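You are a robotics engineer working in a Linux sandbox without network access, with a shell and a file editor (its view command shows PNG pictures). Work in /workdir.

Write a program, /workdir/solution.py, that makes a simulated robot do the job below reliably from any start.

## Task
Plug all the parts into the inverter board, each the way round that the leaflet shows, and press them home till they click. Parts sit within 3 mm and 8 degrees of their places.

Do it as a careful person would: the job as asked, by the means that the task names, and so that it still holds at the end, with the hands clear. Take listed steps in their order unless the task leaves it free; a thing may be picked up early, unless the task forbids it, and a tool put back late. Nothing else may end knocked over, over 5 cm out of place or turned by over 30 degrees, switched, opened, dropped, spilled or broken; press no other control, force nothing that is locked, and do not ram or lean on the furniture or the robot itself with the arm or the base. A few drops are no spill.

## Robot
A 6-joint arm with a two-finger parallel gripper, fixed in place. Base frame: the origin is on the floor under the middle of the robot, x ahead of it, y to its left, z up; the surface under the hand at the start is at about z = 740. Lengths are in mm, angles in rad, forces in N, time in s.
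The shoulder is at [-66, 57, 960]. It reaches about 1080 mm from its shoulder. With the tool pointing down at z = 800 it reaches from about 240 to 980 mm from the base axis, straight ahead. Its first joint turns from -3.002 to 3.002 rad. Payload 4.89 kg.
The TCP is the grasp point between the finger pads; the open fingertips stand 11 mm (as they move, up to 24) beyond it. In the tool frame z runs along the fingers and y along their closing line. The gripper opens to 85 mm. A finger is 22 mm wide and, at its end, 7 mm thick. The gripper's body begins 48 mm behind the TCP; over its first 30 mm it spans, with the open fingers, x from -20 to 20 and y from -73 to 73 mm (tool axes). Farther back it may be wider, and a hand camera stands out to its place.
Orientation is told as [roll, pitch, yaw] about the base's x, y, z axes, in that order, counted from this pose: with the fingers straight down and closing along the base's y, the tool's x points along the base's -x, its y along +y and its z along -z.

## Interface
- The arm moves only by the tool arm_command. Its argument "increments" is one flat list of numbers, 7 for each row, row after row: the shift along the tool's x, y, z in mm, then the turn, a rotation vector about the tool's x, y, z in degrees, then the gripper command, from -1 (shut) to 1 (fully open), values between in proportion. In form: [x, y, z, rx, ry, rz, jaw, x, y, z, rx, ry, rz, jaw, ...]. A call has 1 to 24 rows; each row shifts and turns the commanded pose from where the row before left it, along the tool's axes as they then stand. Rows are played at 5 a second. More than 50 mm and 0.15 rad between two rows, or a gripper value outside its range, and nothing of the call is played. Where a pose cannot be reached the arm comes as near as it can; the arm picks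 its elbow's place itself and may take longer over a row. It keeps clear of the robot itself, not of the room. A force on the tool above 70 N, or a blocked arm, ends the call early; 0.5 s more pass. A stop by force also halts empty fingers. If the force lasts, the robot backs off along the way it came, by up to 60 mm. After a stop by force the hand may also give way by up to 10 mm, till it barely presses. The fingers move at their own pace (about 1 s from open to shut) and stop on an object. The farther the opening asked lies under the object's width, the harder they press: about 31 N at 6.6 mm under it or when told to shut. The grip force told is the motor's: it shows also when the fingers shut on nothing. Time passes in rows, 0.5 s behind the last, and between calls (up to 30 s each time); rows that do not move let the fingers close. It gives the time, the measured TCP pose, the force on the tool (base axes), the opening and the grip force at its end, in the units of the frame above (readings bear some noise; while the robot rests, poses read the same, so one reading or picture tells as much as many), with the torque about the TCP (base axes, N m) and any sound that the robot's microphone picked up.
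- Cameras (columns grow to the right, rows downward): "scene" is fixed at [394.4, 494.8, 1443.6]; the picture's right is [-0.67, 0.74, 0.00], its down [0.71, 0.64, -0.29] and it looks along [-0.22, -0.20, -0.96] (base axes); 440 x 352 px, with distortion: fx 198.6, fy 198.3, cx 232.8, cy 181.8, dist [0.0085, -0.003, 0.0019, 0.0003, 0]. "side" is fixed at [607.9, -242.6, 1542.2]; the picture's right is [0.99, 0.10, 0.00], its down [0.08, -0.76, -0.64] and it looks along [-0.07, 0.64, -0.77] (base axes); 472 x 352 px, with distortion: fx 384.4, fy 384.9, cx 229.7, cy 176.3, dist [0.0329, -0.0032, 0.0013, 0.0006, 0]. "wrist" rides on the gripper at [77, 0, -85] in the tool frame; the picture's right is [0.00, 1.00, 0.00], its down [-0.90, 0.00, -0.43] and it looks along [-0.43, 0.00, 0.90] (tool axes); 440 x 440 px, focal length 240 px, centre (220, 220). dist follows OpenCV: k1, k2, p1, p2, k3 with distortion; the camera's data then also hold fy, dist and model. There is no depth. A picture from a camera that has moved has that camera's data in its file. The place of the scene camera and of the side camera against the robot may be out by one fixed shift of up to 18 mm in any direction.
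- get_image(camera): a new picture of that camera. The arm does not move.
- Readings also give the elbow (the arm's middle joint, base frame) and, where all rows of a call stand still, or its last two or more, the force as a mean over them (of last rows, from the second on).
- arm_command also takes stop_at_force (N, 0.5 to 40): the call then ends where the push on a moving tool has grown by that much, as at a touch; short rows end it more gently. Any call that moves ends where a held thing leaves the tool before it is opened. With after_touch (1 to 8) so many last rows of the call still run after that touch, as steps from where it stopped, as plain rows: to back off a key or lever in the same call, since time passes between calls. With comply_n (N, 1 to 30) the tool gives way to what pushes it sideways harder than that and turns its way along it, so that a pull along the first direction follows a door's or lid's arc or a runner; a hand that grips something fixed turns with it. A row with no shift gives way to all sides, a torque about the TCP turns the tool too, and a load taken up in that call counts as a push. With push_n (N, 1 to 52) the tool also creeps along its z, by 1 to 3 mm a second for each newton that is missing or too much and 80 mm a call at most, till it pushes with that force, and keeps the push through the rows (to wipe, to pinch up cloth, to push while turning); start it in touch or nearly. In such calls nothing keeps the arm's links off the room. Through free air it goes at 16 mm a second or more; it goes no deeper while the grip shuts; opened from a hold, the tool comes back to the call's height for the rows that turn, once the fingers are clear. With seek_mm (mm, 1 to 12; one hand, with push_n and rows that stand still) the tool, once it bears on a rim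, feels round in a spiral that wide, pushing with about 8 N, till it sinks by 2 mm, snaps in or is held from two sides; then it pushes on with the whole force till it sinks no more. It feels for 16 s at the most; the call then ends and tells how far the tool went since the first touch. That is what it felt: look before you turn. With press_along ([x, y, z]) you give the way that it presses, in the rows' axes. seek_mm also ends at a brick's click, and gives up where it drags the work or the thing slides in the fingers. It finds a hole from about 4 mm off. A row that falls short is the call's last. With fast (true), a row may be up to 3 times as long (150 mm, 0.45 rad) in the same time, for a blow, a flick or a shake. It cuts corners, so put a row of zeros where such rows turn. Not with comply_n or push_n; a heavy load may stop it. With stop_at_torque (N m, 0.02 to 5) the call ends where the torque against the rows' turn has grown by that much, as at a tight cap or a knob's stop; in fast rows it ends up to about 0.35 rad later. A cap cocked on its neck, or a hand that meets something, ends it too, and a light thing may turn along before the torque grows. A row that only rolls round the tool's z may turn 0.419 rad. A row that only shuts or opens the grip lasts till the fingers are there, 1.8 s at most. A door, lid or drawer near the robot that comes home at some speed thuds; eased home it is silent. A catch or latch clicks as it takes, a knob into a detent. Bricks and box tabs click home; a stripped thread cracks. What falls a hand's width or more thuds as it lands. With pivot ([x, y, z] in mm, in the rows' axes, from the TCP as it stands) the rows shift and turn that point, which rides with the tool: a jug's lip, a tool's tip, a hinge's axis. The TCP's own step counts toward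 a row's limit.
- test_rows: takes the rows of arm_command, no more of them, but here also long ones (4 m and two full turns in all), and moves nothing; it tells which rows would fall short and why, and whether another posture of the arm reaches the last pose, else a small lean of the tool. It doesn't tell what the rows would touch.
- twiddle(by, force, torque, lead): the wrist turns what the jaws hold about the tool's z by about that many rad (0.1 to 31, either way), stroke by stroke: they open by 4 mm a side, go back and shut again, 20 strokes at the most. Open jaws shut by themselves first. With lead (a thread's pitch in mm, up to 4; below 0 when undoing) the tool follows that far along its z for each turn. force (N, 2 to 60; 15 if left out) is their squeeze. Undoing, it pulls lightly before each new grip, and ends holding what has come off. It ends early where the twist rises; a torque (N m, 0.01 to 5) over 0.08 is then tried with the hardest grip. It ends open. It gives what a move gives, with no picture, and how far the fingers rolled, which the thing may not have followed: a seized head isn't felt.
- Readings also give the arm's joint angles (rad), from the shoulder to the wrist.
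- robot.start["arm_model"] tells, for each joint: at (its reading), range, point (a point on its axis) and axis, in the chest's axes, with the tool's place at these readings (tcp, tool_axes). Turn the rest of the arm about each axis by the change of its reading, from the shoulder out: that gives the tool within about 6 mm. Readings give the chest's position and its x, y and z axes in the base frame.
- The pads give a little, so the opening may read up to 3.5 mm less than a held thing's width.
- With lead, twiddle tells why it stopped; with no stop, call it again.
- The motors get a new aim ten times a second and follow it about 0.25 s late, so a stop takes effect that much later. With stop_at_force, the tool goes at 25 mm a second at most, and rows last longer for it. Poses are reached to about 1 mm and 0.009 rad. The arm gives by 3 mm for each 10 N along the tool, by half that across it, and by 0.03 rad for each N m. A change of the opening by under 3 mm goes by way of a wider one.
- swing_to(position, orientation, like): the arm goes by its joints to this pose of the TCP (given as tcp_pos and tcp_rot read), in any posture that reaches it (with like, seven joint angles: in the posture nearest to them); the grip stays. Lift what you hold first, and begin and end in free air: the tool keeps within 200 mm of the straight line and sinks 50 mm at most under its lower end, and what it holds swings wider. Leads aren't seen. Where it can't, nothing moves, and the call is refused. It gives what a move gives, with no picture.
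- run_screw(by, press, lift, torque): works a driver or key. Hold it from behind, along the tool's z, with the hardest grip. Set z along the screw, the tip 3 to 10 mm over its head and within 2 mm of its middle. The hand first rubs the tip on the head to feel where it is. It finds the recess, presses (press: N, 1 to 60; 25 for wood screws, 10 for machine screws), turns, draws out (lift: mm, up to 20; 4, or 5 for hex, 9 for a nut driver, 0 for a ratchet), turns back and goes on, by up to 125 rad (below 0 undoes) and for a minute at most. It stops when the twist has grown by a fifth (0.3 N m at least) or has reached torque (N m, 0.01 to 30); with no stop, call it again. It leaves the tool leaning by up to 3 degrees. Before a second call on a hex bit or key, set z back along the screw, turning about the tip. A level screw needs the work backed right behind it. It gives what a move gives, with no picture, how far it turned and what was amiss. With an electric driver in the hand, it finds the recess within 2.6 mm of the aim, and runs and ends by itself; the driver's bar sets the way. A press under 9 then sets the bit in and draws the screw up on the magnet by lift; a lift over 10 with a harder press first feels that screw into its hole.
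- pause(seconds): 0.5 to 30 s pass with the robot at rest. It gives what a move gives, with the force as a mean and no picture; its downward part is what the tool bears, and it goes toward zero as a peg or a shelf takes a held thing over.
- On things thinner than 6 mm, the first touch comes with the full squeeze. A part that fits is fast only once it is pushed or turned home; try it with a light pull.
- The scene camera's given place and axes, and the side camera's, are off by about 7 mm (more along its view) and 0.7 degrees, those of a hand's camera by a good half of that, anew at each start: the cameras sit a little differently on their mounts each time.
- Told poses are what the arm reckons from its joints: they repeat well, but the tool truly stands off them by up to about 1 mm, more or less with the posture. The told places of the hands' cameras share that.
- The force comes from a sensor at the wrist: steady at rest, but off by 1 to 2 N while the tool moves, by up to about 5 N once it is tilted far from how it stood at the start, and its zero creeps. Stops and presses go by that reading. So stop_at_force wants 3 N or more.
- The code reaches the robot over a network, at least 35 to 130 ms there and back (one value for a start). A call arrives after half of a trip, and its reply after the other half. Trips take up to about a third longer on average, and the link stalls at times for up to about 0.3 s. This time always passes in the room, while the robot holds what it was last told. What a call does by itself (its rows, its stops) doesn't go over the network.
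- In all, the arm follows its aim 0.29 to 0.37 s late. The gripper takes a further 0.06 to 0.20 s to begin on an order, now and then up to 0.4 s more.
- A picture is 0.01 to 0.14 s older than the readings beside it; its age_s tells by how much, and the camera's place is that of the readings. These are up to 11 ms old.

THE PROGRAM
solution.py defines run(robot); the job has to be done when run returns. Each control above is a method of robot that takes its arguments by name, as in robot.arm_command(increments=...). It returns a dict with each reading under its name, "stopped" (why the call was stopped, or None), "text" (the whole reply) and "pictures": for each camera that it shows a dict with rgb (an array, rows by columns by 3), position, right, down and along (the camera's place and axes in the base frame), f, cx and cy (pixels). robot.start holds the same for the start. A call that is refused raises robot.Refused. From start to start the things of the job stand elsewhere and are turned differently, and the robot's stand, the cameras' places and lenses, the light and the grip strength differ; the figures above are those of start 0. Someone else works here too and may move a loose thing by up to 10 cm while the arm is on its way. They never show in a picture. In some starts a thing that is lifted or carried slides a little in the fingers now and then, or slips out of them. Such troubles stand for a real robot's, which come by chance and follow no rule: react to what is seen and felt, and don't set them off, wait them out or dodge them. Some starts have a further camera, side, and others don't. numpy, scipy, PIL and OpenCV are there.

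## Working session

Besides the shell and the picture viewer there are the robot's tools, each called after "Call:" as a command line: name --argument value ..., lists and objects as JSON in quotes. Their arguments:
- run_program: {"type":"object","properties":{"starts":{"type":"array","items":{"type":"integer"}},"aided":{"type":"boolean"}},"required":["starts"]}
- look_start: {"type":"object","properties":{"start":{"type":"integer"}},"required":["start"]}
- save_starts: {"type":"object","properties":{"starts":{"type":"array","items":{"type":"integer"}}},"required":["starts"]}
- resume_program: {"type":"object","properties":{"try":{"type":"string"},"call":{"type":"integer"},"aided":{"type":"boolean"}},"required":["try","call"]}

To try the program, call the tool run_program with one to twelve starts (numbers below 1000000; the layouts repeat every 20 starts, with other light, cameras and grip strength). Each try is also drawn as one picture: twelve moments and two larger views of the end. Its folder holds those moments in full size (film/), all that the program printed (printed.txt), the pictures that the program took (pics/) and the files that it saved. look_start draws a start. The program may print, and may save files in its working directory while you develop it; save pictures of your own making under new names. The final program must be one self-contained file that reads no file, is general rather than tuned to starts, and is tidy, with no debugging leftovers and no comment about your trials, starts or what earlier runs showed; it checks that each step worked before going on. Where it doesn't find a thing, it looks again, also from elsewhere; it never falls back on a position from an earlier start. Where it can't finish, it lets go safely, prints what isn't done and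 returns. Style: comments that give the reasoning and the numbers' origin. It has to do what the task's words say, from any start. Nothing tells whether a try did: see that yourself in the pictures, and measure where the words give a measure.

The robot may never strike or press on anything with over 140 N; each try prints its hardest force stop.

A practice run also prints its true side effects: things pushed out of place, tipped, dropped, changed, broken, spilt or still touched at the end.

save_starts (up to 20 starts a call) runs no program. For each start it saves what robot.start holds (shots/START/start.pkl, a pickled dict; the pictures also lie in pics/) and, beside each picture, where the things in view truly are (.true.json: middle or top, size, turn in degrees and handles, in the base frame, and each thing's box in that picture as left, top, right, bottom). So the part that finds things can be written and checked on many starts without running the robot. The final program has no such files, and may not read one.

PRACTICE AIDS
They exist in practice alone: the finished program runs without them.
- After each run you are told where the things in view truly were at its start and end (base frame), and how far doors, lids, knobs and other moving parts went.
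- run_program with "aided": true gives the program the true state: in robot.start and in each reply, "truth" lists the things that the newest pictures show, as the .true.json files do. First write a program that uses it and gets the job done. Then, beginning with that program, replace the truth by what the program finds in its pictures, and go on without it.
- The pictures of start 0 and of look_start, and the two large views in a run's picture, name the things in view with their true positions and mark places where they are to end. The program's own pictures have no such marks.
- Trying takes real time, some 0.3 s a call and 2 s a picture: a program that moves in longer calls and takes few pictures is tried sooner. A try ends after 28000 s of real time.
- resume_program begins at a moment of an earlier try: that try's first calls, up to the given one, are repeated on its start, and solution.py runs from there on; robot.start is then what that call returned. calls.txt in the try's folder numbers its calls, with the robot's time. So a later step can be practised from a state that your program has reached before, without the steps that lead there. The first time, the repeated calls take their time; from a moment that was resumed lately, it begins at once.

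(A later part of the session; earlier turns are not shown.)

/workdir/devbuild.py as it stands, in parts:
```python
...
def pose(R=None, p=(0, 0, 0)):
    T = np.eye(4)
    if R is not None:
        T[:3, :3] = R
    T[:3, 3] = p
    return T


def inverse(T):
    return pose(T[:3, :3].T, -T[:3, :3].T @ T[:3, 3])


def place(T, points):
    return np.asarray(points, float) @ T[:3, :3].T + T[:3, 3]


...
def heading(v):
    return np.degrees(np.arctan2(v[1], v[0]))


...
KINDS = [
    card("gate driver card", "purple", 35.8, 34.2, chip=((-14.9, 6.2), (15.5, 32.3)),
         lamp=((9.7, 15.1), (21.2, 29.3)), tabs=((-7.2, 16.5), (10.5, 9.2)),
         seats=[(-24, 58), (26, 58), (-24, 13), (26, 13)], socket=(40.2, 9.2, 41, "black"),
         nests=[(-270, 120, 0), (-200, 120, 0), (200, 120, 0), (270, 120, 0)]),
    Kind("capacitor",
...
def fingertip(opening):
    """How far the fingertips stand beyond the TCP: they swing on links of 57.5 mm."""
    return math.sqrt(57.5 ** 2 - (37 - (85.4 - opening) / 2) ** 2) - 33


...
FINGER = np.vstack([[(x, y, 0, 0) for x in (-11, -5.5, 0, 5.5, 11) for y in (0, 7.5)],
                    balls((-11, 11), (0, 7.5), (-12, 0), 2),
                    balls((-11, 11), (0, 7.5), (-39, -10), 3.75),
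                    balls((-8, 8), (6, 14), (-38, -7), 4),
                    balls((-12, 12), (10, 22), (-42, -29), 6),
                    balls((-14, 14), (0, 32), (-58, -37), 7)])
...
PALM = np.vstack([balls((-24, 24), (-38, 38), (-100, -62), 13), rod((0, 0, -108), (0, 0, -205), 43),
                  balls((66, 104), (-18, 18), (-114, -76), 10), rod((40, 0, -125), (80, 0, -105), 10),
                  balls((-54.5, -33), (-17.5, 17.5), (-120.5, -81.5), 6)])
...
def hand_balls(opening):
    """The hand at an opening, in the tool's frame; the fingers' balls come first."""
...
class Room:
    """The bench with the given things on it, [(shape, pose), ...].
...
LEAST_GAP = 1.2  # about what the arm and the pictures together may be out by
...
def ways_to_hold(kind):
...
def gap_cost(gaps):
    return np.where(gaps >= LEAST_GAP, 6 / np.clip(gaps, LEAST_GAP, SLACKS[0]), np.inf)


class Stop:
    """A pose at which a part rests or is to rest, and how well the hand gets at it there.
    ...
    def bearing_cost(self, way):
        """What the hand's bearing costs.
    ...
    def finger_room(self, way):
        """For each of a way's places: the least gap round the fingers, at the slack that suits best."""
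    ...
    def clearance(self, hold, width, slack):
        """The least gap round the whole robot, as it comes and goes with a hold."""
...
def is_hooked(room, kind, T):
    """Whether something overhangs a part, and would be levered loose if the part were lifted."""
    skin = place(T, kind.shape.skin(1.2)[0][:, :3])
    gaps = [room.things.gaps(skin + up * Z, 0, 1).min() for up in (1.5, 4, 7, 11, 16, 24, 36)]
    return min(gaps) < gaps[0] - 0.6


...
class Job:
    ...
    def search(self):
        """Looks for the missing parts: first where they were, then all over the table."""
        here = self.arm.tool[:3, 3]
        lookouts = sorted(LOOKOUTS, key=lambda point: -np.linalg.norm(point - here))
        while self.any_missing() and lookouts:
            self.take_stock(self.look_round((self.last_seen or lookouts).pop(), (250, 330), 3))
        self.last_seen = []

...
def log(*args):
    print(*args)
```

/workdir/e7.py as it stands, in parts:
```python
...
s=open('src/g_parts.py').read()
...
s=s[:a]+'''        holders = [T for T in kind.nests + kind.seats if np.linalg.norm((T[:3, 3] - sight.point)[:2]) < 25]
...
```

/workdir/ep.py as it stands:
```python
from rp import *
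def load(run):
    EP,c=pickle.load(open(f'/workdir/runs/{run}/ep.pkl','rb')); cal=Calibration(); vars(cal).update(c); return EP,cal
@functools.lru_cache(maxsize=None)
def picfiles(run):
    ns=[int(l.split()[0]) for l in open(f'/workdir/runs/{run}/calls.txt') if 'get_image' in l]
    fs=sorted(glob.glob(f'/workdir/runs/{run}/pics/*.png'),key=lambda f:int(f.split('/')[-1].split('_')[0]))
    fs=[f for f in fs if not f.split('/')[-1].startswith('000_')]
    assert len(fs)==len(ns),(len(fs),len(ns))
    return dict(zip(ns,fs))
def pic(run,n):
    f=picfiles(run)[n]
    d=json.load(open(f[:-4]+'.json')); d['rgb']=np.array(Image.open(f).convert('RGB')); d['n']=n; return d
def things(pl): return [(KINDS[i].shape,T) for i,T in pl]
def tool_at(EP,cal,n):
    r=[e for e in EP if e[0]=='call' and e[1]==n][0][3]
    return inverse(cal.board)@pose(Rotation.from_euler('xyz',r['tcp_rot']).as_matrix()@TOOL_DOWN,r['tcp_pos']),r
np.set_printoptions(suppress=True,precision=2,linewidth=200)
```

Call:
run_program --starts '[101,104,107,110,113,116]' --aided true

```text
start 101: the program ran to its end; ended at 2659 s after 1202 calls; force stops 0; side effects: none; picture: runs/026_start101/film.png
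truly, at the start (base frame, mm): gate driver card middle [626.0, 555.0, 771.0], turned -45.0 degrees; gate driver card middle [576.0, 604.0, 771.0], turned -45.0 degrees; gate driver card middle [908.0, 272.0, 771.0], turned -45.0 degrees; gate driver card middle [958.0, 223.0, 771.0], turned -45.0 degrees; round capacitor middle [852.0, 432.0, 771.0], turned 72.0 degrees; round capacitor middle [603.0, 651.0, 771.0], turned 0.0 degrees; round capacitor middle [398.0, 655.0, 763.0], turned 165.0 degrees; ring choke middle [1047.0, 247.0, 757.0], turned 18.0 degrees; current sensor middle [793.0, 441.0, 755.0], turned 24.0 degrees; control card middle [820.0, 169.0, 774.0], turned -45.0 degrees; black relay middle [745.0, 121.0, 765.0], turned 89.0 degrees; yellow fuse middle [369.0, 561.0, 752.0], turned 164.0 degrees; yellow fuse middle [695.0, 553.0, 752.0], turned 92.0 degrees; orange terminal block middle [512.0, 400.0, 763.0], turned -90.0 degrees; green terminal block middle [990.0, 304.0, 763.0], turned -142.0 degrees; inverter main board middle [686.0, 332.0, 770.0], turned -45.0 degrees
truly, at the end (base frame, mm): gate driver card middle [742.0, 352.0, 802.0], turned -45.0 degrees; gate driver card middle [675.0, 355.0, 802.0], turned -45.0 degrees; gate driver card middle [710.0, 320.0, 802.0], turned -45.0 degrees; gate driver card middle [707.0, 387.0, 802.0], turned -45.0 degrees; round capacitor middle [594.0, 374.0, 803.0], turned -45.0 degrees; round capacitor middle [661.0, 440.0, 803.0], turned -45.0 degrees; round capacitor middle [627.0, 407.0, 804.0], turned -45.0 degrees; ring choke middle [792.0, 304.0, 805.0], turned 135.0 degrees; current sensor middle [759.0, 271.0, 798.0], turned -45.0 degrees; control card middle [666.0, 306.0, 805.0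], turned -45.0 degrees; black relay middle [731.0, 236.0, 799.0], turned -45.0 degrees; yellow fuse middle [606.0, 316.0, 797.0], turned -45.0 degrees; yellow fuse middle [638.0, 284.0, 797.0], turned 135.0 degrees; orange terminal block middle [555.0, 361.0, 796.0], turned -45.0 degrees; green terminal block middle [674.0, 243.0, 796.0], turned -45.0 degrees; inverter main board middle [686.0, 332.0, 770.0], turned -45.0 degrees
11 troubles; All parts are plugged in.

start 104: the program ran to its end; ended at 2224 s after 1057 calls; force stops 0; side effects: none; picture: runs/026_start104/film.png
truly, at the start (base frame, mm): gate driver card middle [685.0, 0.0, 771.0], turned -90.0 degrees; gate driver card middle [685.0, 70.0, 771.0], turned -90.0 degrees; gate driver card middle [685.0, -400.0, 771.0], turned -90.0 degrees; gate driver card middle [685.0, -470.0, 771.0], turned -90.0 degrees; round capacitor middle [771.0, -195.0, 771.0], turned -75.0 degrees; round capacitor middle [404.0, 177.0, 763.0], turned 99.0 degrees; round capacitor middle [422.0, 29.0, 755.0], turned -88.0 degrees; ring choke middle [550.0, -556.0, 757.0], turned -117.0 degrees; current sensor middle [469.0, -495.0, 755.0], turned 158.0 degrees; control card middle [549.0, -410.0, 774.0], turned -90.0 degrees; black relay middle [743.0, -272.0, 765.0], turned 36.0 degrees; yellow fuse middle [491.0, -19.0, 752.0], turned -126.0 degrees; yellow fuse middle [777.0, 49.0, 752.0], turned 55.0 degrees; orange terminal block middle [726.0, 93.0, 763.0], turned 84.0 degrees; green terminal block middle [624.0, -359.0, 763.0], turned -1.0 degrees; inverter main board middle [570.0, -200.0, 770.0], turned -90.0 degrees
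truly, at the end (base frame, mm): gate driver card middle [578.0, -177.0, 802.0], turned -90.0 degrees; gate driver card middle [623.0, -227.0, 802.0], turned -90.0 degrees; gate driver card middle [578.0, -227.0, 802.0], turned -90.0 degrees; gate driver card middle [623.0, -177.0, 802.0], turned -90.0 degrees; round capacitor middle [534.0, -106.0, 803.0], turned -90.0 degrees; round capacitor middle [581.0, -106.0, 803.0], turned -90.0 degrees; round capacitor middle [628.0, -106.0, 803.0], turned -90.0 degrees; ring choke middle [625.0, -296.0, 806.0], turned -90.0 degrees; current sensor middle [578.0, -295.0, 798.0], turned -90.0 degrees; control card middle [537.0, -205.0, 805.0], turned -90.0 degrees; black relay middle [534.0, -300.0, 798.0], turned -90.0 degrees; yellow fuse middle [502.0, -201.0, 797.0], turned 90.0 degrees; yellow fuse middle [502.0, -156.0, 797.0], turned 90.0 degrees; orange terminal block middle [497.0, -88.0, 796.0], turned -90.0 degrees; green terminal block middle [499.0, -255.0, 795.0], turned -90.0 degrees; inverter main board middle [570.0, -200.0, 770.0], turned -90.0 degrees
6 troubles; All parts are plugged in.

start 107: the program ran to its end; ended at 2072 s after 968 calls; force stops 0; side effects: none; picture: runs/026_start107/film.png
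truly, at the start (base frame, mm): gate driver card middle [50.0, 685.0, 771.0], turned 0.0 degrees; gate driver card middle [-20.0, 685.0, 771.0], turned 0.0 degrees; gate driver card middle [450.0, 685.0, 771.0], turned 0.0 degrees; gate driver card middle [520.0, 685.0, 771.0], turned 0.0 degrees; round capacitor middle [66.0, 763.0, 771.0], turned 149.0 degrees; round capacitor middle [-54.0, 775.0, 771.0], turned 52.0 degrees; round capacitor middle [126.0, 428.0, 755.0], turned -2.0 degrees; ring choke middle [543.0, 518.0, 757.0], turned 156.0 degrees; current sensor middle [533.0, 774.0, 755.0], turned 135.0 degrees; control card middle [460.0, 550.0, 774.0], turned 0.0 degrees; black relay middle [372.0, 421.0, 754.0], turned -71.0 degrees; yellow fuse middle [-96.0, 460.0, 752.0], turned -91.0 degrees; yellow fuse middle [198.0, 746.0, 752.0], turned 130.0 degrees; orange terminal block middle [177.0, 707.0, 763.0], turned 55.0 degrees; green terminal block middle [387.0, 678.0, 763.0], turned 176.0 degrees; inverter main board middle [250.0, 570.0, 770.0], turned 0.0 degrees
truly, at the end (base frame, mm): gate driver card middle [276.0, 624.0, 802.0], turned 0.0 degrees; gate driver card middle [226.0, 579.0, 802.0], turned 0.0 degrees; gate driver card middle [276.0, 579.0, 802.0], turned 0.0 degrees; gate driver card middle [227.0, 624.0, 802.0], turned 0.0 degrees; round capacitor middle [156.0, 628.0, 804.0], turned 0.0 degrees; round capacitor middle [156.0, 581.0, 804.0], turned 0.0 degrees; round capacitor middle [156.0, 534.0, 803.0], turned 0.0 degrees; ring choke middle [345.0, 625.0, 805.0], turned 0.0 degrees; current sensor middle [345.0, 578.0, 799.0], turned 0.0 degrees; control card middle [254.0, 538.0, 805.0], turned 0.0 degrees; black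 relay middle [350.0, 534.0, 798.0], turned 0.0 degrees; yellow fuse middle [250.0, 502.0, 797.0], turned 180.0 degrees; yellow fuse middle [205.0, 502.0, 797.0], turned 180.0 degrees; orange terminal block middle [138.0, 498.0, 795.0], turned 0.0 degrees; green terminal block middle [305.0, 499.0, 796.0], turned 0.0 degrees; inverter kit board middle [250.0, 630.0, 750.0], turned 0.0 degrees
9 troubles; All parts are plugged in.

start 110: the program ran to its end; ended at 2021 s after 1021 calls; force stops 0; side effects: none; picture: runs/026_start110/film.png
truly, at the start (base frame, mm): gate driver card middle [519.0, 520.0, 771.0], turned -45.0 degrees; gate driver card middle [470.0, 569.0, 771.0], turned -45.0 degrees; gate driver card middle [802.0, 237.0, 771.0], turned -45.0 degrees; gate driver card middle [852.0, 187.0, 771.0], turned -45.0 degrees; round capacitor middle [382.0, 390.0, 771.0], turned -103.0 degrees; round capacitor middle [624.0, 526.0, 771.0], turned 91.0 degrees; round capacitor middle [555.0, 550.0, 771.0], turned 125.0 degrees; ring choke middle [897.0, 273.0, 757.0], turned 16.0 degrees; current sensor middle [716.0, 17.0, 755.0], turned 176.0 degrees; control card middle [714.0, 134.0, 774.0], turned -45.0 degrees; black relay middle [780.0, -94.0, 757.0], turned -22.0 degrees; yellow fuse middle [296.0, 582.0, 748.0], turned -78.0 degrees; yellow fuse middle [492.0, 490.0, 755.0], turned 167.0 degrees; orange terminal block middle [248.0, 499.0, 763.0], turned 32.0 degrees; green terminal block middle [714.0, 181.0, 756.0], turned -58.0 degrees; inverter main board middle [580.0, 297.0, 770.0], turned -45.0 degrees
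truly, at the end (base frame, mm): gate driver card middle [636.0, 316.0, 802.0], turned -45.0 degrees; gate driver card middle [605.0, 284.0, 802.0], turned -45.0 degrees; gate driver card middle [569.0, 320.0, 802.0], turned -45.0 degrees; gate driver card middle [601.0, 352.0, 802.0], turned -45.0 degrees; round capacitor middle [555.0, 404.0, 804.0], turned -45.0 degrees; round capacitor middle [488.0, 338.0, 803.0], turned -45.0 degrees; round capacitor middle [522.0, 371.0, 804.0], turned -45.0 degrees; ring choke middle [686.0, 269.0, 805.0], turned -45.0 degrees; current sensor middle [653.0, 235.0, 798.0], turned -45.0 degrees; control card middle [560.0, 271.0, 805.0], turned -45.0 degrees; black relay middle [625.0, 201.0, 798.0], turned -45.0 degrees; yellow fuse middle [500.0, 281.0, 798.0], turned 135.0 degrees; yellow fuse middle [532.0, 249.0, 797.0], turned 135.0 degrees; orange terminal block middle [450.0, 325.0, 795.0], turned -45.0 degrees; green terminal block middle [568.0, 208.0, 796.0], turned -45.0 degrees; inverter main board middle [580.0, 297.0, 770.0], turned -45.0 degrees
9 troubles; All parts are plugged in.

start 113: the program ran to its end; ended at 2045 s after 1012 calls; force stops 0; side effects: none; picture: runs/026_start113/film.png
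truly, at the start (base frame, mm): gate driver card middle [519.0, 520.0, 771.0], turned -45.0 degrees; gate driver card middle [470.0, 569.0, 771.0], turned -45.0 degrees; gate driver card middle [802.0, 237.0, 771.0], turned -45.0 degrees; gate driver card middle [852.0, 187.0, 771.0], turned -45.0 degrees; round capacitor middle [649.0, 453.0, 771.0], turned 31.0 degrees; round capacitor middle [726.0, 436.0, 771.0], turned -77.0 degrees; round capacitor middle [288.0, 436.0, 771.0], turned -146.0 degrees; ring choke middle [857.0, 324.0, 757.0], turned 155.0 degrees; current sensor middle [696.0, 93.0, 755.0], turned 171.0 degrees; control card middle [714.0, 134.0, 774.0], turned -45.0 degrees; black relay middle [661.0, 518.0, 765.0], turned -61.0 degrees; yellow fuse middle [590.0, 482.0, 752.0], turned 178.0 degrees; yellow fuse middle [265.0, 598.0, 744.0], turned 105.0 degrees; orange terminal block middle [406.0, 416.0, 763.0], turned -105.0 degrees; green terminal block middle [759.0, 302.0, 763.0], turned 164.0 degrees; inverter main board middle [580.0, 297.0, 770.0], turned -45.0 degrees
truly, at the end (base frame, mm): gate driver card middle [636.0, 316.0, 802.0], turned -45.0 degrees; gate driver card middle [604.0, 284.0, 802.0], turned -45.0 degrees; gate driver card middle [569.0, 319.0, 803.0], turned -45.0 degrees; gate driver card middle [600.0, 352.0, 802.0], turned -45.0 degrees; round capacitor middle [488.0, 338.0, 803.0], turned -45.0 degrees; round capacitor middle [521.0, 371.0, 803.0], turned -45.0 degrees; round capacitor middle [554.0, 404.0, 804.0], turned -45.0 degrees; ring choke middle [686.0, 269.0, 805.0], turned 135.0 degrees; current sensor middle [653.0, 235.0, 798.0], turned -45.0 degrees; control card middle [560.0, 271.0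, 805.0], turned -45.0 degrees; black relay middle [625.0, 201.0, 798.0], turned -45.0 degrees; yellow fuse middle [532.0, 249.0, 797.0], turned 135.0 degrees; yellow fuse middle [500.0, 280.0, 797.0], turned -45.0 degrees; orange terminal block middle [450.0, 325.0, 795.0], turned -45.0 degrees; green terminal block middle [568.0, 208.0, 796.0], turned -45.0 degrees; inverter main board middle [580.0, 297.0, 770.0], turned -45.0 degrees
8 troubles; All parts are plugged in.

start 116: the program ran to its end; ended at 5440 s after 2002 calls; force stops 0; side effects: none; picture: runs/026_start116/film.png
truly, at the start (base frame, mm): gate driver card middle [100.0, 685.0, 771.0], turned 0.0 degrees; gate driver card middle [30.0, 685.0, 771.0], turned 0.0 degrees; gate driver card middle [500.0, 685.0, 771.0], turned 0.0 degrees; gate driver card middle [570.0, 685.0, 771.0], turned 0.0 degrees; round capacitor middle [64.0, 417.0, 755.0], turned 18.0 degrees; round capacitor middle [-150.0, 660.0, 763.0], turned -69.0 degrees; round capacitor middle [58.0, 776.0, 771.0], turned -88.0 degrees; ring choke middle [499.0, 740.0, 757.0], turned -10.0 degrees; current sensor middle [683.0, 528.0, 755.0], turned 28.0 degrees; control card middle [510.0, 550.0, 774.0], turned 0.0 degrees; black relay middle [224.0, 735.0, 765.0], turned -115.0 degrees; yellow fuse middle [3.0, 762.0, 752.0], turned 174.0 degrees; yellow fuse middle [127.0, 761.0, 752.0], turned -56.0 degrees; orange terminal block middle [-146.0, 570.0, 755.0], turned -2.0 degrees; green terminal block middle [336.0, 705.0, 763.0], turned -116.0 degrees; inverter main board middle [300.0, 570.0, 770.0], turned 0.0 degrees
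truly, at the end (base frame, mm): gate driver card middle [326.0, 624.0, 802.0], turned 0.0 degrees; gate driver card middle [326.0, 579.0, 802.0], turned 0.0 degrees; gate driver card middle [277.0, 579.0, 802.0], turned 0.0 degrees; gate driver card middle [277.0, 624.0, 802.0], turned 0.0 degrees; round capacitor middle [206.0, 534.0, 804.0], turned 0.0 degrees; round capacitor middle [206.0, 581.0, 804.0], turned 0.0 degrees; round capacitor middle [206.0, 628.0, 803.0], turned 0.0 degrees; ring choke middle [248.0, 602.0, 788.0], turned -75.0 degrees; current sensor middle [396.0, 578.0, 799.0], turned 0.0 degrees; control card middle [304.0, 538.0, 805.0], turned 0.0 degrees; black relay middle [401.0, 534.0, 798.0], turned 0.0 degrees; yellow fuse middle [300.0, 502.0, 797.0], turned -180.0 degrees; yellow fuse middle [256.0, 502.0, 797.0], turned 0.0 degrees; orange terminal block middle [188.0, 498.0, 796.0], turned 0.0 degrees; green terminal block middle [355.0, 499.0, 795.0], turned 0.0 degrees; inverter kit board middle [300.0, 630.0, 750.0], turned 0.0 degrees
7 troubles; Not plugged in: 1 x ring choke
```

```bash
cd /workdir; ls -la --time-style=full-iso runs/026_*/log.txt | cut -c30-; for s in 101 104 107 110 113; do echo == $s; grep "drag \|dragged\|looking again\|While\|on top" runs/026_start$s/log.txt | grep -v "on purpose" | cut -c1-150; done; echo == 116; grep -n "DROP\|drag \|dragged\|looking again\|While" runs/026_start116/log.txt | cut -c1-130 | head -40
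```

```text
0 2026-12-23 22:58:36.950012370 +0000 runs/026_start101/log.txt
1 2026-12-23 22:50:52.834747889 +0000 runs/026_start104/log.txt
3 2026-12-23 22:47:14.470589781 +0000 runs/026_start107/log.txt
4 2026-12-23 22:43:46.333935794 +0000 runs/026_start110/log.txt
2 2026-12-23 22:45:36.150365263 +0000 runs/026_start113/log.txt
2 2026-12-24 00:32:24.346526775 +0000 runs/026_start116/log.txt
== 101
gate driver card: the arm was stopped (stopped in row 10: the held thing left the tool; the commanded pose is now the measured one); looking again.
gate driver card: the gate driver card has moved; looking again.
gate driver card: the gate driver card beside it is not where it was; looking again.
  drag [341 117 38.0] [4.9 -5.2 0.00] 44.99999999999999 [0.30 0.18 -0.94]
  on top True -3.3658523835666614
  dragged False [5.2 -5.3 -4.3] [-1.91 0.50 3.9]
ring choke: the arm was stopped (stopped in row 5: the held thing left the tool; the commanded pose is now the measured one); looking again.
While clearing up: the arm was stopped (stopped in row 3: the held thing left the tool; the commanded pose is now the measured one).
ring choke: the ring choke could not be lined up; looking again.
relay: the arm was stopped (stopped in row 14: the held thing left the tool; the commanded pose is now the measured one); looking again.
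fuse: the arm was stopped (stopped in row 9: the held thing left the tool; the commanded pose is now the measured one); looking again.
  drag [64.4 27.3 64.7] [1.16 -13.3 0.00] 45.0 [-0.03 -0.01 -1.00]
  on top True 0.6676961073403618
  dragged False [0.74 -12.0 0.37] [0.84 1.98 4.1]
  drag [66.8 23.1 64.6] [-5.9 -5.9 0.00] 165.0 [-0.01 0.00 -1.00]
  on top True 0.5345729640676211
  dragged False [-6.3 -6.2 -1.47] [0.64 0.07 -0.40]
  drag [56.2 36.8 64.3] [2.85 39.8 0.00] 29.999999999999993 [-0.00 -0.00 -1.00]
  on top True -0.4631176068109255
  dragged False [3.7 39.7 -0.46] [1.19 -0.21 5.5]
  drag [-51.1 -13.4 65.7] [-10.8 3.0 0.00] 75.0 [0.09 0.16 -0.98]
  on top True -0.2323581286148908
  dragged False [-10.7 1.65 -0.65] [-0.01 -1.70 5.4]
  drag [-58.2 -17.2 64.6] [2.93 -28.0 0.00] 75.00000000000001 [-0.27 0.02 -0.96]
  on top True 1.0872637745776785
  dragged False [2.92 -28.3 -1.21] [-0.92 0.07 -0.20]
  drag [-60.2 -11.1 65.2] [6.5 -22.9 0.00] 119.99999999999999 [-0.05 -0.06 -1.00]
  on top True 0.24098802784627082
  dragged False [6.0 -22.9 -1.65] [0.71 0.57 -0.50]
  drag [-58.3 -16.5 64.4] [10.5 -13.6 0.00] 45.0 [-0.01 0.06 -1.00]
  on top True 0.3366132482980504
  dragged False [10.5 -13.3 0.05] [-0.71 1.41 4.4]
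  drag [-16.5 33.6 74.6] [-45.0 20.0 0.00] 0.0 [-0.01 0.04 -1.00]
  on top True 0.6756409694471017
  dragged False [-46.2 19.0 0.51] [-1.28 -3.8 5.9]
  drag [-58.9 44.4 74.9] [-2.19 2.37 0.00] 45.0 [0.00 0.00 -1.00]
  on top True -0.041561692798381955
  dragged False [-2.77 2.38 -1.85] [0.85 0.57 -0.30]
  drag [-60.1 45.1 72.3] [-6.1 16.9 0.00] 29.999999999999993 [-0.00 0.00 -1.00]
  on top True 0.9508424045112776
  dragged False [-5.3 16.0 0.74] [1.83 -0.85 4.3]
  drag [-63.7 40.5 72.5] [5.0 -25.0 0.00] 0.0 [0.00 -0.00 -1.00]
  on top True 0.5181799669271356
  dragged False [3.7 -24.5 0.22] [-0.92 1.06 4.0]
== 104
  drag [-52.7 -29.4 65.2] [-0.65 27.5 0.00] 60.00000000000001 [0.03 0.08 -1.00]
  on top True -0.9227645720346231
  dragged False [-1.70 26.5 -1.53] [-2.70 -1.20 6.6]
  drag [-55.0 -7.2 64.2] [-2.22 -23.3 0.00] 45.0 [-0.05 -0.00 -1.00]
  on top True 0.42769427452203956
  dragged False [-1.78 -23.6 0.24] [-0.10 0.10 4.1]
  drag [-62.9 37.2 66.6] [2.59 -10.9 0.00] 45.0 [-0.18 0.12 -0.98]
  on top True -0.6928894634855993
  dragged False [3.0 -10.1 -1.19] [-0.40 3.2 3.9]
  drag [-60.5 31.2 66.1] [0.78 26.4 0.00] 45.0 [-0.12 -0.01 -0.99]
  on top True -0.2754253721187041
  dragged False [0.55 25.0 -0.38] [0.40 -2.20 4.4]
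  drag [-57.6 47.6 65.8] [1.31 12.2 0.00] 29.999999999999996 [-0.10 0.02 -0.99]
  on top True 0.22625331616552558
  dragged False [1.34 11.4 -0.18] [0.50 -1.60 4.5]
  drag [-58.9 51.9 65.9] [1.67 25.4 0.00] 45.0 [-0.04 -0.13 -0.99]
  on top True -0.03805568967095496
  dragged False [1.20 24.7 -1.75] [0.80 1.70 1.50]
  drag [-56.1 52.9 65.2] [0.58 -20.1 0.00] 75.0 [-0.01 0.05 -1.00]
  on top True 0.000846691201005001
  dragged False [1.77 -20.1 -0.29] [1.70 0.20 4.6]
  drag [-59.3 36.4 66.6] [-5.0 45.0 0.00] 0.0 [-0.08 -0.09 -0.99]
  on top True -0.8961599949981007
  dragged False [-4.8 44.7 -3.6] [-0.10 1.00 -0.60]
  drag [-60.3 48.4 65.9] [-1.49 31.1 0.00] 75.00000000000001 [-0.06 -0.10 -0.99]
  on top True -0.15042320340229764
  dragged False [-1.46 31.2 -2.56] [0.20 1.20 -1.00]
  drag [-61.5 45.5 65.6] [-1.30 25.7 0.00] 14.999999999999998 [-0.08 0.02 -1.00]
  on top True -1.1654260185573264
  dragged False [-1.76 25.4 -1.37] [0.40 -0.50 4.6]
  drag [-52.4 41.4 72.5] [-5.0 -25.0 0.00] 0.0 [0.00 0.00 -1.00]
  on top True 0.5152242754585075
  dragged False [-3.9 -24.1 0.52] [-0.20 3.2 2.80]
  drag [-55.2 23.3 72.6] [7.6 12.2 0.00] 45.0 [0.00 0.00 -1.00]
  on top True 0.3993027287061466
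  dragged False [6.9 11.7 0.39] [-1.60 -0.60 4.8]
== 107
gate driver card: the arm was stopped (stopped in row 15: the held thing left the tool; the commanded pose is now the measured one); looking again.
relay: the arm was stopped (stopped in row 20: the held thing left the tool; the commanded pose is now the measured one); looking again.
  drag [-63.2 33.0 64.7] [30.5 0.82 0.00] 75.00000000000001 [0.01 0.01 -1.00]
  on top True 0.24891320649318516
  dragged False [30.1 1.41 -0.14] [-1.30 -0.60 4.5]
  drag [-35.0 34.4 64.4] [92.6 -46.6 0.00] 180.0 [-0.00 -0.01 -1.00]
  on top True -0.6335170493370015
  dragged False [93.4 -47.1 -3.7] [0.40 -0.10 -0.40]
  drag [63.3 31.0 64.0] [0.40 -38.6 0.00] 75.0 [-0.04 0.03 -1.00]
  on top True 0.15592465388101573
  dragged False [1.22 -38.1 -0.44] [0.40 0.40 4.3]
  drag [62.8 -4.1 64.2] [-4.5 -18.1 0.00] 45.0 [0.00 -0.00 -1.00]
  on top True 0.5648416148449655
  dragged False [-4.5 -17.1 0.26] [3.00 1.21 4.1]
  drag [17.7 -11.8 79.6] [33.1 -15.5 0.00] 60.00000000000001 [0.02 0.03 -1.00]
  on top True 1.333243059467847
  dragged False [33.1 -15.3 -1.35] [0.60 0.40 -0.80]
  drag [25.2 -10.3 73.0] [35.0 15.0 0.00] 0.0 [-0.13 -0.05 -0.99]
  on top True 0.6536777056018934
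  dragged False [35.8 14.7 0.77] [0.30 -2.20 5.1]
== 110
  drag [61.6 -45.3 66.4] [-7.7 11.8 0.00] 45.0 [0.00 0.00 -1.00]
  on top True 0.6071658486198004
  dragged False [-6.1 11.4 0.01] [3.4 -0.29 4.4]
  drag [59.0 -39.9 66.2] [-7.8 12.1 0.00] 44.99999999999999 [0.00 0.00 -1.00]
  on top True 0.5931541756922627
  dragged False [-7.3 11.8 0.10] [2.55 -0.14 3.6]
  drag [-62.6 -12.2 69.5] [10.5 -7.5 0.00] 45.0 [0.00 0.00 -1.00]
  on top True 1.040645519347379
  dragged False [10.3 -8.2 0.73] [0.85 -0.14 6.3]
ring choke: the arm was stopped (stopped in row 13: the held thing left the tool; the commanded pose is now the measured one); looking again.
  drag [-57.0 -11.2 84.2] [-1.51 -2.93 0.00] 45.0 [0.00 0.00 -1.00]
  on top True 1.2073870529174684
  dragged False [-1.57 -2.17 1.11] [1.49 0.92 4.2]
  drag [-61.7 -49.5 85.4] [0.09 -0.06 0.00] 44.99999999999999 [0.00 0.00 -1.00]
  on top True 0.40920876414270424
  dragged False [-0.17 0.14 0.21] [-0.56 1.13 5.1]
green terminal block: the arm was stopped (stopped in row 7: the held thing left the tool; the commanded pose is now the measured one); looking again.
== 113
gate driver card: the arm was stopped (stopped in row 5: the held thing left the tool; the commanded pose is now the measured one); looking again.
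ring choke: the arm was stopped (stopped in row 9: the held thing left the tool; the commanded pose is now the measured one); looking again.
control card: the arm was stopped (stopped in row 9: the held thing left the tool; the commanded pose is now the measured one); looking again.
  drag [-57.6 -43.2 64.9] [0.00 95.0 0.00] 0.0 [0.02 0.01 -1.00]
  on top True -0.7194962163394223
  dragged False [0.47 94.3 -0.89] [0.34 -2.48 5.9]
  drag [-58.8 51.7 65.1] [4.4 -6.7 0.00] 45.0 [-0.01 0.09 -1.00]
  on top True -1.2144877418471651
  dragged False [4.2 -6.5 -1.31] [0.28 -0.71 5.2]
  drag [-57.7 45.4 64.7] [26.3 -11.5 0.00] 60.00000000000002 [-0.00 0.01 -1.00]
  on top True -0.041236279901568196
  dragged False [25.6 -11.6 -0.31] [-1.21 -0.64 4.8]
  drag [-32.4 34.0 64.5] [105 -5.0 0.00] 0.0 [-0.00 -0.00 -1.00]
  on top True -0.7941027196081478
  dragged False [103 -4.6 -0.16] [-4.4 -0.71 7.5]
  drag [66.0 29.7 65.1] [0.00 -15.0 0.00] 0.0 [0.00 0.00 -1.00]
  on top True -0.24232366969197017
  dragged False [0.19 -15.5 -0.55] [0.77 1.20 4.4]
  drag [-16.9 -51.6 72.7] [-35.0 15.0 0.00] 0.0 [0.01 0.01 -1.00]
  on top True 0.4022590396818373
  dragged False [-34.5 14.3 0.06] [2.47 -2.20 6.1]
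== 116
98:DROP [55.2 42.8 94.4]
99:capacitor: dropped on purpose; looking again.
195:DROP [-57.7 45.7 95.1]
196:ring choke: dropped on purpose; looking again.
203:  drag [-60.3 25.2 71.8] [6.7 -30.2 0.00] 75.0 [-0.03 0.00 -1.00]
205:  dragged False [5.8 -30.2 -0.32] [0.70 -0.40 1.00]
212:  drag [-59.1 27.2 75.8] [2.99 40.0 0.00] 135.0 [0.00 -0.01 -1.00]
214:  dragged True [0.96 11.2 -1.78] [0.50 -0.40 0.50]
221:  drag [-61.1 32.9 72.4] [1.89 28.2 0.00] 135.0 [-0.05 -0.09 -0.99]
223:  dragged True [-3.2 4.0 2.07] [1.30 0.10 4.8]
232:  drag [-63.1 32.5 72.3] [3.3 19.6 0.00] 90.00000000000001 [-0.05 -0.04 -1.00]
234:  dragged True [0.88 9.5 2.59] [-0.10 0.60 0.50]
241:  drag [-62.9 33.3 71.8] [0.57 21.7 0.00] 135.0 [-0.02 -0.04 -1.00]
243:  dragged True [0.68 5.8 2.46] [-0.10 -0.30 0.90]
250:  drag [-64.5 33.2 72.4] [3.2 23.1 0.00] 135.0 [-0.02 -0.08 -1.00]
252:  dragged True [-0.38 5.7 2.35] [0.50 0.10 1.00]
259:  drag [-62.1 35.3 71.7] [0.09 18.6 0.00] 135.0 [0.04 -0.04 -1.00]
261:  dragged True [-0.28 3.1 2.90] [0.80 0.30 1.60]
268:  drag [-62.6 33.7 72.2] [-0.14 22.5 0.00] 135.0 [-0.05 -0.01 -1.00]
270:  dragged True [1.98 8.6 2.94] [-0.40 -0.20 1.90]
277:  drag [-60.2 34.0 72.2] [10.5 -44.9 0.00] 89.99999999999999 [-0.07 0.00 -1.00]
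279:  dragged False [10.1 -45.4 -0.72] [-0.40 -0.30 0.20]
286:  drag [-63.3 23.4 72.2] [1.68 49.5 0.00] 119.99999999999999 [-0.12 -0.07 -0.99]
288:  dragged True [-0.35 4.8 1.88] [-0.20 -0.00 1.10]
295:  drag [-58.3 29.8 73.4] [-2.42 34.2 0.00] 119.99999999999999 [0.05 -0.19 -0.98]
297:  dragged True [-3.0 7.2 2.18] [-0.10 0.10 0.90]
304:  drag [-61.9 27.5 72.2] [-0.93 28.2 0.00] 135.0 [-0.05 0.01 -1.00]
306:  dragged True [4.1 3.9 2.23] [-0.20 -0.00 1.00]
313:  drag [-61.2 37.1 72.5] [1.01 17.2 0.00] 149.99999999999997 [0.00 -0.12 -0.99]
315:  dragged True [2.83 4.0 1.80] [0.90 0.00 0.30]
343:DROP [-64.8 19.2 99.5]
344:relay: dropped on purpose; looking again.
389:DROP [-69.9 -31.5 105]
390:fuse: dropped on purpose; looking again.
397:  drag [-50.6 -26.1 64.7] [-9.4 6.1 -0.00] 105.00000000000001 [-0.00 -0.16 -0.99]
399:  dragged False [-8.5 5.4 -0.21] [2.80 0.40 7.3]
406:  drag [-59.9 -23.1 65.7] [7.5 11.9 0.00] 135.0 [0.02 -0.09 -1.00]
408:  dragged False [7.1 12.4 -1.47] [-0.80 0.40 3.6]
415:  drag [-52.6 -21.7 65.0] [4.3 -9.2 0.00] 180.0 [0.00 -0.10 -0.99]
417:  dragged False [3.6 -8.4 -0.02] [-0.40 1.10 3.9]
```

```bash
cd /workdir; cat > t_dragstat.py <<'E'
from ep import *
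import re,sys
for run in sys.argv[1:]:
    EP,cal=load(run); L=open(f'runs/{run}/log.txt').read().splitlines()
    insp=[(i,int(re.search(r'#(\d+)',l).group(1))) for i,l in enumerate(L) if 'truth-inspected' in l]
    def fit(n): e=[e for e in EP if e[0]=='fit' and e[1]==n][0]; return KINDS[e[2]],e[5]['pose']
    for i,l in enumerate(L):
        if not l.startswith('  drag '): continue
        try: a=[n for j,n in insp if j<i][-1]; b=[n for j,n in insp if j>i][0]
        except IndexError: continue
        (k,A),(k2,B)=fit(a),fit(b)
        if k is not k2 or k.name=='ring choke' and run.endswith('116') and i>260: continue
        t0,t1=[tool_at(EP,cal,e[1])[0] for e in [e for e in EP if e[0]=='call' and a<e[1]<b and e[2].get('stop_at_force')==10][:1]*2]
        c=[e[1] for e in EP if e[0]=='call' and a<e[1]<b and e[2].get('stop_at_force')==10]
        t0=tool_at(EP,cal,c[0]-1); t1=tool_at(EP,cal,c[-1])
        M=t1[0]@inverse(t0[0]); m=k.shape.middle
        # heading of the most level axis
        ax=2 if abs(A[2,2])<0.7 else 0
        da=(heading(B[:3,ax])-heading(A[:3,ax])+180)%360-180
        f=(t0[1]['ft_force'][2],t1[1]['ft_force'][2])
        print(run[-3:],a,k.name[:6],place(A,m).round(),A[2,:3].round(1),'plan',(place(M@A,m)-place(A,m))[:2].round(),'%.0f'%heading(M[:3,0]),'| did',(place(B,m)-place(A,m)).round(),'%.0f'%da,'F %.1f %.1f'%f,'off %.0f'%np.linalg.norm((place(t0[0],fingertip(0)*Z)-place(A,m))[:2]))
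E
python3 t_dragstat.py 026_start101 026_start104 026_start107 026_start110 026_start113 026_start116 | cut -c1-160 | head -70
```

```text
101 92 gate d [350. 120.   5.] [-0.  1.  0.] plan [1. 0.] 45 | did [ 4. -2.  0.] 32 F 3.7 3.9 off 2
101 696 fuse [63. 30. 35.] [-0.  -1.   0.1] plan [ -0. -14.] 45 | did [ 1. -6. -0.] 24 F 4.3 4.1 off 3
101 716 fuse [64. 23. 35.] [-0.   1.   0.1] plan [-0. -4.] -165 | did [-8. 10.  0.] 101 F 4.1 -0.4 off 3
101 737 fuse [55. 33. 35.] [-0. -1.  0.] plan [ 6. 40.] 30 | did [ 5. 37. -1.] 30 F 4.1 5.5 off 4
101 785 fuse [-49.  -6.  35.] [ 0. -1.  0.] plan [-19.  -1.] 75 | did [-20.  -2.  -1.] 76 F 4.1 5.4 off 3
101 805 fuse [-69.  -8.  35.] [-0.  -1.   0.1] plan [ 19. -25.] -75 | did [-0. -4. -0.] -3 F 5.3 -0.2 off 10
101 824 fuse [-69. -11.  35.] [0.  1.  0.1] plan [ 20. -30.] 120 | did [ 7. -7.  0.] 24 F 4.1 -0.5 off 8
101 843 fuse [-62. -19.  35.] [-0. -1.  0.] plan [ 10. -10.] -45 | did [ 10. -10.  -0.] -45 F 3.9 4.4 off 6
101 991 green  [-15.  41.  42.] [-0.  -1.  -0.1] plan [-46.  19.] 0 | did [-42.   7.  -0.] -30 F 3.8 5.9 off 7
101 1011 green  [-57.  48.  42.] [-0.  -1.  -0.1] plan [-1.  0.] -45 | did [ 0. -0. -2.] -21 F 4.0 -0.3 off 4
101 1030 green  [-57.  48.  40.] [ 0. -1. -0.] plan [-4. 14.] -30 | did [-5. 12.  1.] -30 F 4.4 4.3 off 4
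101 1132 orange [-63.  36.  40.] [ 0. -1.  0.] plan [  3. -24.] 0 | did [  4. -25.  -0.] -0 F 3.8 4.0 off 4
104 496 fuse [-53. -24.  35.] [-0.  1.  0.] plan [-6. 23.] 60 | did [-1. 21. -0.] 30 F 5.2 6.6 off 2
104 515 fuse [-54.  -4.  35.] [-0.  1.  0.] plan [ -0. -26.] -45 | did [  0. -24.  -0.] -41 F 4.2 4.1 off 3
104 637 fuse [-69.  36.  35.] [0.  1.  0.1] plan [  6. -15.] 45 | did [ 5. -8.  0.] 19 F 4.2 3.9 off 5
104 656 fuse [-64.  28.  35.] [-0.  -1.   0.1] plan [-0. 28.] -45 | did [ 2. 15.  0.] -11 F 4.4 4.4 off 3
104 676 fuse [-62.  44.  35.] [ 0. -1.  0.] plan [-0. 14.] -30 | did [1. 4. 0.] -1 F 3.9 4.5 off 5
104 695 fuse [-61.  48.  36.] [ 0. -1.  0.] plan [ 4. 24.] 45 | did [-1.  4. -0.] -14 F 4.3 1.5 off 2
104 714 fuse [-62.  53.  35.] [-0.  -1.   0.1] plan [  6. -25.] 75 | did [  3. -26.   0.] 64 F 4.3 4.6 off 6
104 733 fuse [-59.  27.  36.] [-0.   1.   0.1] plan [-5. 44.] 0 | did [-5. 12. -0.] -11 F 3.8 -0.6 off 8
104 752 fuse [-63.  39.  35.] [-0.   1.   0.1] plan [11. 34.] 75 | did [-1.  2. -0.] -2 F 3.9 -1.0 off 8
104 771 fuse [-65.  41.  35.] [-0.  -1.   0.1] plan [-0. 24.] 15 | did [-0. 24.  0.] 15 F 4.1 4.6 off 5
104 957 orange [-56.  40.  40.] [ 0. -1. -0.] plan [ -3. -24.] -0 | did [ -3. -19.   0.] 6 F 4.1 2.8 off 4
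104 976 orange [-59.  22.  40.] [-0. -1. -0.] plan [10.  9.] 45 | did [10.  9.  0.] 45 F 4.0 4.8 off 5
107 609 fuse [-64.  39.  37.] [ 0.   1.  -0.1] plan [25. -5.] 75 | did [23. -3. -2.] 47 F 4.7 4.5 off 5
107 628 fuse [-41.  36.  35.] [-0.  -1.   0.1] plan [106. -50.] 180 | did [102.  -7.  -0.] 66 F 4.1 -0.4 off 6
107 649 fuse [61. 29. 35.] [-0. -1.  0.] plan [  1. -34.] -75 | did [ -2. -35.   0.] -31 F 3.8 4.3 off 3
107 668 fuse [59. -6. 35.] [-0.  -1.   0.1] plan [ -5. -14.] -45 | did [ -4. -13.  -0.] -45 F 4.4 4.1 off 4
107 810 green  [25. -1. 46.] [-0.  -0.8 -0.5] plan [ 20. -15.] 60 | did [ 2. -8. -6.] -179 F 4.6 -0.8 off 12
107 831 green  [27. -8. 39.] [ 0. -1. -0.] plan [36. 14.] 0 | did [36. 13.  0.] 4 F 4.3 5.1 off 6
110 74 gate d [ 61. -42.  36.] [0. 1. 0.] plan [-8.  9.] 45 | did [-3.  5.  0.] 4 F 4.4 4.4 off 3
110 93 gate d [ 58. -36.  36.] [0. 1. 0.] plan [-9. 10.] 45 | did [0. 4. 0.] 4 F 4.4 3.6 off 4
110 425 curren [-65. -10.  38.] [-0. -1. -0.] plan [ 10. -11.] 45 | did [ 10. -11.   0.] 45 F 4.4 6.3 off 3
110 657 relay [-54. -15.  45.] [-1.  0.  0.] plan [-0.  1.] 45 | did [-9.  1.  1.] -140 F 4.8 4.2 off 4
110 899 green  [-62. -49.  46.] [0. 0. 1.] plan [-0.  0.] 45 | did [-1. -1. -0.] 42 F 3.7 5.1 off 0
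113 667 fuse [-61. -35.  35.] [ 0. -1.  0.] plan [-0. 93.] 0 | did [-0. 94. -0.] 0 F 6.0 5.9 off 8
113 686 fuse [-61.  59.  35.] [-0. -1.  0.] plan [  0. -10.] 45 | did [  0. -10.  -0.] 44 F 4.5 5.2 off 4
113 705 fuse [-60.  48.  35.] [0.  1.  0.1] plan [ 25. -16.] 60 | did [ 24. -15.   0.] 47 F 4.3 4.8 off 3
113 724 fuse [-37.  33.  35.] [0.  1.  0.1] plan [102.  -5.] 0 | did [98. -4.  1.] -0 F 4.5 7.5 off 5
113 744 fuse [62. 29. 36.] [0.  1.  0.1] plan [  0. -16.] -0 | did [  1. -11.   0.] -5 F 4.6 4.4 off 4
113 914 orange [-20. -45.  40.] [-0. -1. -0.] plan [-35.  14.] 0 | did [-36.  14.   0.] -0 F 6.0 6.1 off 7
116 342 ring c [-57.  29.  41.] [ 0.  -1.  -0.1] plan [ -1. -31.] 75 | did [-1. -3.  0.] 0 F 5.2 1.0 off 5
116 361 ring c [-58.  27.  41.] [-0.   1.  -0.1] plan [-1. 10.] -73 | did [ 1.  6. -0.] -5 F 4.6 0.5 off 2
116 380 ring c [-57.  33.  41.] [ 0.  1. -0.] plan [-5.  1.] -44 | did [-2.  0. -0.] -5 F 5.1 4.8 off 5
116 399 ring c [-59.  33.  41.] [ 0.   1.  -0.1] plan [0. 6.] -59 | did [0. 2. 0.] -0 F 4.9 0.5 off 6
116 420 ring c [-59.  35.  41.] [-0.   1.  -0.1] plan [0. 0.] -71 | did [ 0.  0. -0.] 0 F 4.6 0.9 off 6
116 439 ring c [-59.  36.  41.] [-0.   1.  -0.1] plan [0. 2.] -42 | did [-0.  0. -0.] -0 F 5.0 1.0 off 8
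116 458 ring c [-59.  36.  40.] [ 0.  1. -0.] plan [-1.  1.] -46 | did [ 0.  0. -0.] -0 F 5.4 1.6 off 2
116 753 fuse [-45. -25.  35.] [-0. -1.  0.] plan [-15.   0.] -105 | did [-12.  -3.   0.] -15 F 5.2 7.3 off 6
116 773 fuse [-58. -29.  35.] [-0.   1.   0.1] plan [-0. 21.] -135 | did [ 2.  7. -0.] -75 F 5.3 3.6 off 4
116 792 fuse [-55. -21.  35.] [0.  1.  0.1] plan [ 9. -9.] -180 | did [ 7. -4.  0.] -122 F 6.2 3.9 off 4
116 813 fuse [-49. -25.  35.] [-0.  1.  0.] plan [-0. -1.] -45 | did [-0.  0.  0.] -39 F 6.1 5.7 off 4
116 833 fuse [-49. -25.  36.] [-0.  -1.   0.1] plan [  1. -15.] -90 | did [  1. -16.  -0.] -89 F 5.4 4.7 off 7
116 852 fuse [-47. -41.  35.] [ 0. -1.  0.] plan [-9. 10.] 75 | did [-10.   7.  -0.] 56 F 4.8 5.5 off 5
116 871 fuse [-58. -34.  35.] [ 0.  -1.   0.1] plan [-1. 29.] -45 | did [-1. 29. -0.] -29 F 5.1 5.6 off 3
116 891 fuse [-59.  -6.  35.] [-0.   1.   0.1] plan [ 11. -35.] -30 | did [-1. -3.  0.] 0 F 4.9 0.3 off 9
116 910 fuse [-61.  -9.  35.] [0.  1.  0.1] plan [ 15. -24.] -60 | did [ 13. -18.  -0.] -17 F 5.8 4.6 off 4
116 929 fuse [-47. -27.  35.] [ 0. -1.  0.] plan [ -1. -15.] 90 | did [ -1. -18.   0.] 63 F 4.8 3.3 off 5
116 948 fuse [-48. -45.  35.] [-0. -1.  0.] plan [ 4. 14.] 0 | did [ 4. 14.  0.] 1 F 5.0 5.5 off 3
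116 1020 fuse [ 40. -51.  40.] [-0.4 -0.9  0.1] plan [ 14. -10.] -45 | did [ 3.  4. -5.] -5 F 4.6 0.0 off 4
116 1039 fuse [ 43. -47.  35.] [-0.  1.  0.] plan [19. 11.] -45 | did [-1.  0. -0.] -5 F 4.3 -0.3 off 3
116 1058 fuse [ 42. -47.  35.] [-0.   1.   0.1] plan [ 9. 10.] -30 | did [1. 0. 0.] -1 F 4.9 0.7 off 9
116 1210 orange [16. 35. 40.] [-0.  1.  0.] plan [29. -1.] 0 | did [29. -1. -0.] -0 F 4.3 4.2 off 4
116 1587 fuse [ 46. -46.  35.] [-0. -1.  0.] plan [21. 25.] 0 | did [10.  3. -0.] 10 F 5.9 0.6 off 3
116 1606 fuse [ 55. -43.  35.] [0.  1.  0.1] plan [ 0. -0.] -45 | did [1. 1. 0.] -17 F 5.9 6.4 off 3
116 1625 fuse [ 57. -42.  35.] [0. 1. 0.] plan [ 9. 30.] -0 | did [ 4. 24. -0.] 0 F 4.7 4.6 off 3
```

```bash
cd /workdir; cat > t_exh.py <<'E'
from ep import *
import re,sys,time,pickle
cases=[]
for run in ['026_start101','026_start104','026_start107','026_start110','026_start113','026_start116']:
    EP,cal=load(run); L=open(f'runs/{run}/log.txt').read().splitlines()
    insp=[(i,int(re.search(r'#(\d+)',l).group(1))) for i,l in enumerate(L) if 'truth-inspected' in l]
    for i,l in enumerate(L):
        if not l.startswith('  drag '): continue
        a=[n for j,n in insp if j<i][-1]; e=[e for e in EP if e[0]=='fit' and e[1]==a][0]
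        if e[2]==3 and a>400: continue
        cases.append((run[-3:],a,cal,e[2],e[5]['pose'],e[3][1]))
pickle.dump(cases,open('drags.pkl','wb'))
print(len(FINGER),len(hand_balls(30)),len(PALM))
for run,a,cal,ki,T,known in cases[int(sys.argv[1])::2]:
    kind=KINDS[ki]; room=Room(cal,things(known)); s=Stop(room,kind,T,'start'); t=time.time(); best=(-9,)
    for w in ways_to_hold(kind):
        if s.bearing_cost(w)<np.inf:
            g,sl=s.finger_room(w); order=np.argsort(w.costs+gap_cost(g))
            for r,i in enumerate(order):
                if g[i]>max(best[0],LEAST_GAP):
                    c=min(g[i],s.clearance(pose(w.axes,w.places[i]),w.width,sl[i]))
                    if c>best[0]: best=(c,r,w.costs[i])
    print(run,a,kind.name[:6],place(T,kind.shape.middle).round(),'hooked'*bool(is_hooked(room,kind,T)),np.array(best),'%.0fs'%(time.time()-t),flush=True)
E
export OMP_NUM_THREADS=1; (timeout 300 python3 t_exh.py 0 > mc1.txt & timeout 300 python3 t_exh.py 1 > mc2.txt; wait); cat mc1.txt mc2.txt | sort -k1,1n -k2,2n
```

```text
101 92 gate d [350. 120.   5.]  [-9] 1s
101 696 fuse [63. 30. 35.]  [-9] 1s
101 716 fuse [64. 23. 35.]  [-9] 1s
101 737 fuse [55. 33. 35.]  [-9] 0s
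101 785 fuse [-49.  -6.  35.] hooked [-9] 0s
101 805 fuse [-69.  -8.  35.]  [-9] 0s
101 824 fuse [-69. -11.  35.]  [-9] 0s
101 843 fuse [-62. -19.  35.]  [-9] 0s
101 991 green  [-15.  41.  42.] hooked [2.5  1.   5.18] 1s
101 1011 green  [-57.  48.  42.]  [-9] 1s
101 1030 green  [-57.  48.  40.] hooked [-9] 0s
101 1132 orange [-63.  36.  40.]  [-4.28  1.    7.09] 1s
104 496 fuse [-53. -24.  35.]  [-9] 0s
104 515 fuse [-54.  -4.  35.] hooked [-9] 0s
104 637 fuse [-69.  36.  35.]  [-9] 0s
104 656 fuse [-64.  28.  35.]  [-9] 0s
104 676 fuse [-62.  44.  35.]  [-9] 0s
104 695 fuse [-61.  48.  36.]  [-1.68  0.    5.46] 0s
104 714 fuse [-62.  53.  35.] hooked [-9] 0s
104 733 fuse [-59.  27.  36.]  [-9] 0s
104 752 fuse [-63.  39.  35.]  [-9] 0s
104 771 fuse [-65.  41.  35.]  [-9] 0s
104 957 orange [-56.  40.  40.]  [-9] 1s
104 976 orange [-59.  22.  40.]  [-9] 0s
107 609 fuse [-64.  39.  37.]  [-9] 0s
107 628 fuse [-41.  36.  35.] hooked [-9] 0s
107 649 fuse [61. 29. 35.]  [-9] 0s
107 668 fuse [59. -6. 35.]  [-9] 0s
107 810 green  [25. -1. 46.] hooked [ 2.77 25.    9.45] 1s
107 831 green  [27. -8. 39.] hooked [-0.49  6.    4.7 ] 1s
110 74 gate d [ 61. -42.  36.]  [-9] 0s
110 93 gate d [ 58. -36.  36.]  [-9] 1s
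110 425 curren [-65. -10.  38.]  [-0.17  0.    9.19] 1s
110 657 relay [-54. -15.  45.]  [-9] 1s
110 899 green  [-62. -49.  46.]  [-9] 0s
113 667 fuse [-61. -35.  35.]  [-9] 0s
113 686 fuse [-61.  59.  35.]  [-9] 0s
113 705 fuse [-60.  48.  35.] hooked [-9] 0s
113 724 fuse [-37.  33.  35.] hooked [-9] 0s
113 744 fuse [62. 29. 36.]  [-0.99  1.    3.13] 0s
113 914 orange [-20. -45.  40.] hooked [-9] 0s
116 342 ring c [-57.  29.  41.]  [-9] 1s
116 361 ring c [-58.  27.  41.]  [-9] 2s
116 380 ring c [-57.  33.  41.]  [-9] 0s
116 399 ring c [-59.  33.  41.]  [-9] 0s
116 753 fuse [-45. -25.  35.]  [-9] 0s
116 773 fuse [-58. -29.  35.]  [-9] 0s
116 792 fuse [-55. -21.  35.]  [0.02 1.   3.43] 0s
116 813 fuse [-49. -25.  35.]  [-9] 0s
116 833 fuse [-49. -25.  36.]  [1.52 6.   4.86] 1s
116 852 fuse [-47. -41.  35.]  [-9] 0s
116 871 fuse [-58. -34.  35.]  [-9] 0s
116 891 fuse [-59.  -6.  35.]  [-9] 0s
116 910 fuse [-61.  -9.  35.]  [-9] 0s
116 929 fuse [-47. -27.  35.]  [-9] 0s
116 948 fuse [-48. -45.  35.]  [-9] 0s
116 1020 fuse [ 40. -51.  40.]  [-1.83  1.    8.71] 0s
116 1039 fuse [ 43. -47.  35.]  [-9] 0s
116 1058 fuse [ 42. -47.  35.]  [-9] 0s
116 1077 fuse [ 43. -47.  35.]  [-9] 0s
116 1210 orange [16. 35. 40.] hooked [1.78 5.   4.7 ] 1s
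116 1587 fuse [ 46. -46.  35.]  [-9] 0s
116 1606 fuse [ 55. -43.  35.]  [-9] 0s
116 1625 fuse [ 57. -42.  35.]  [-9] 0s
153 480 82
153 480 82
```

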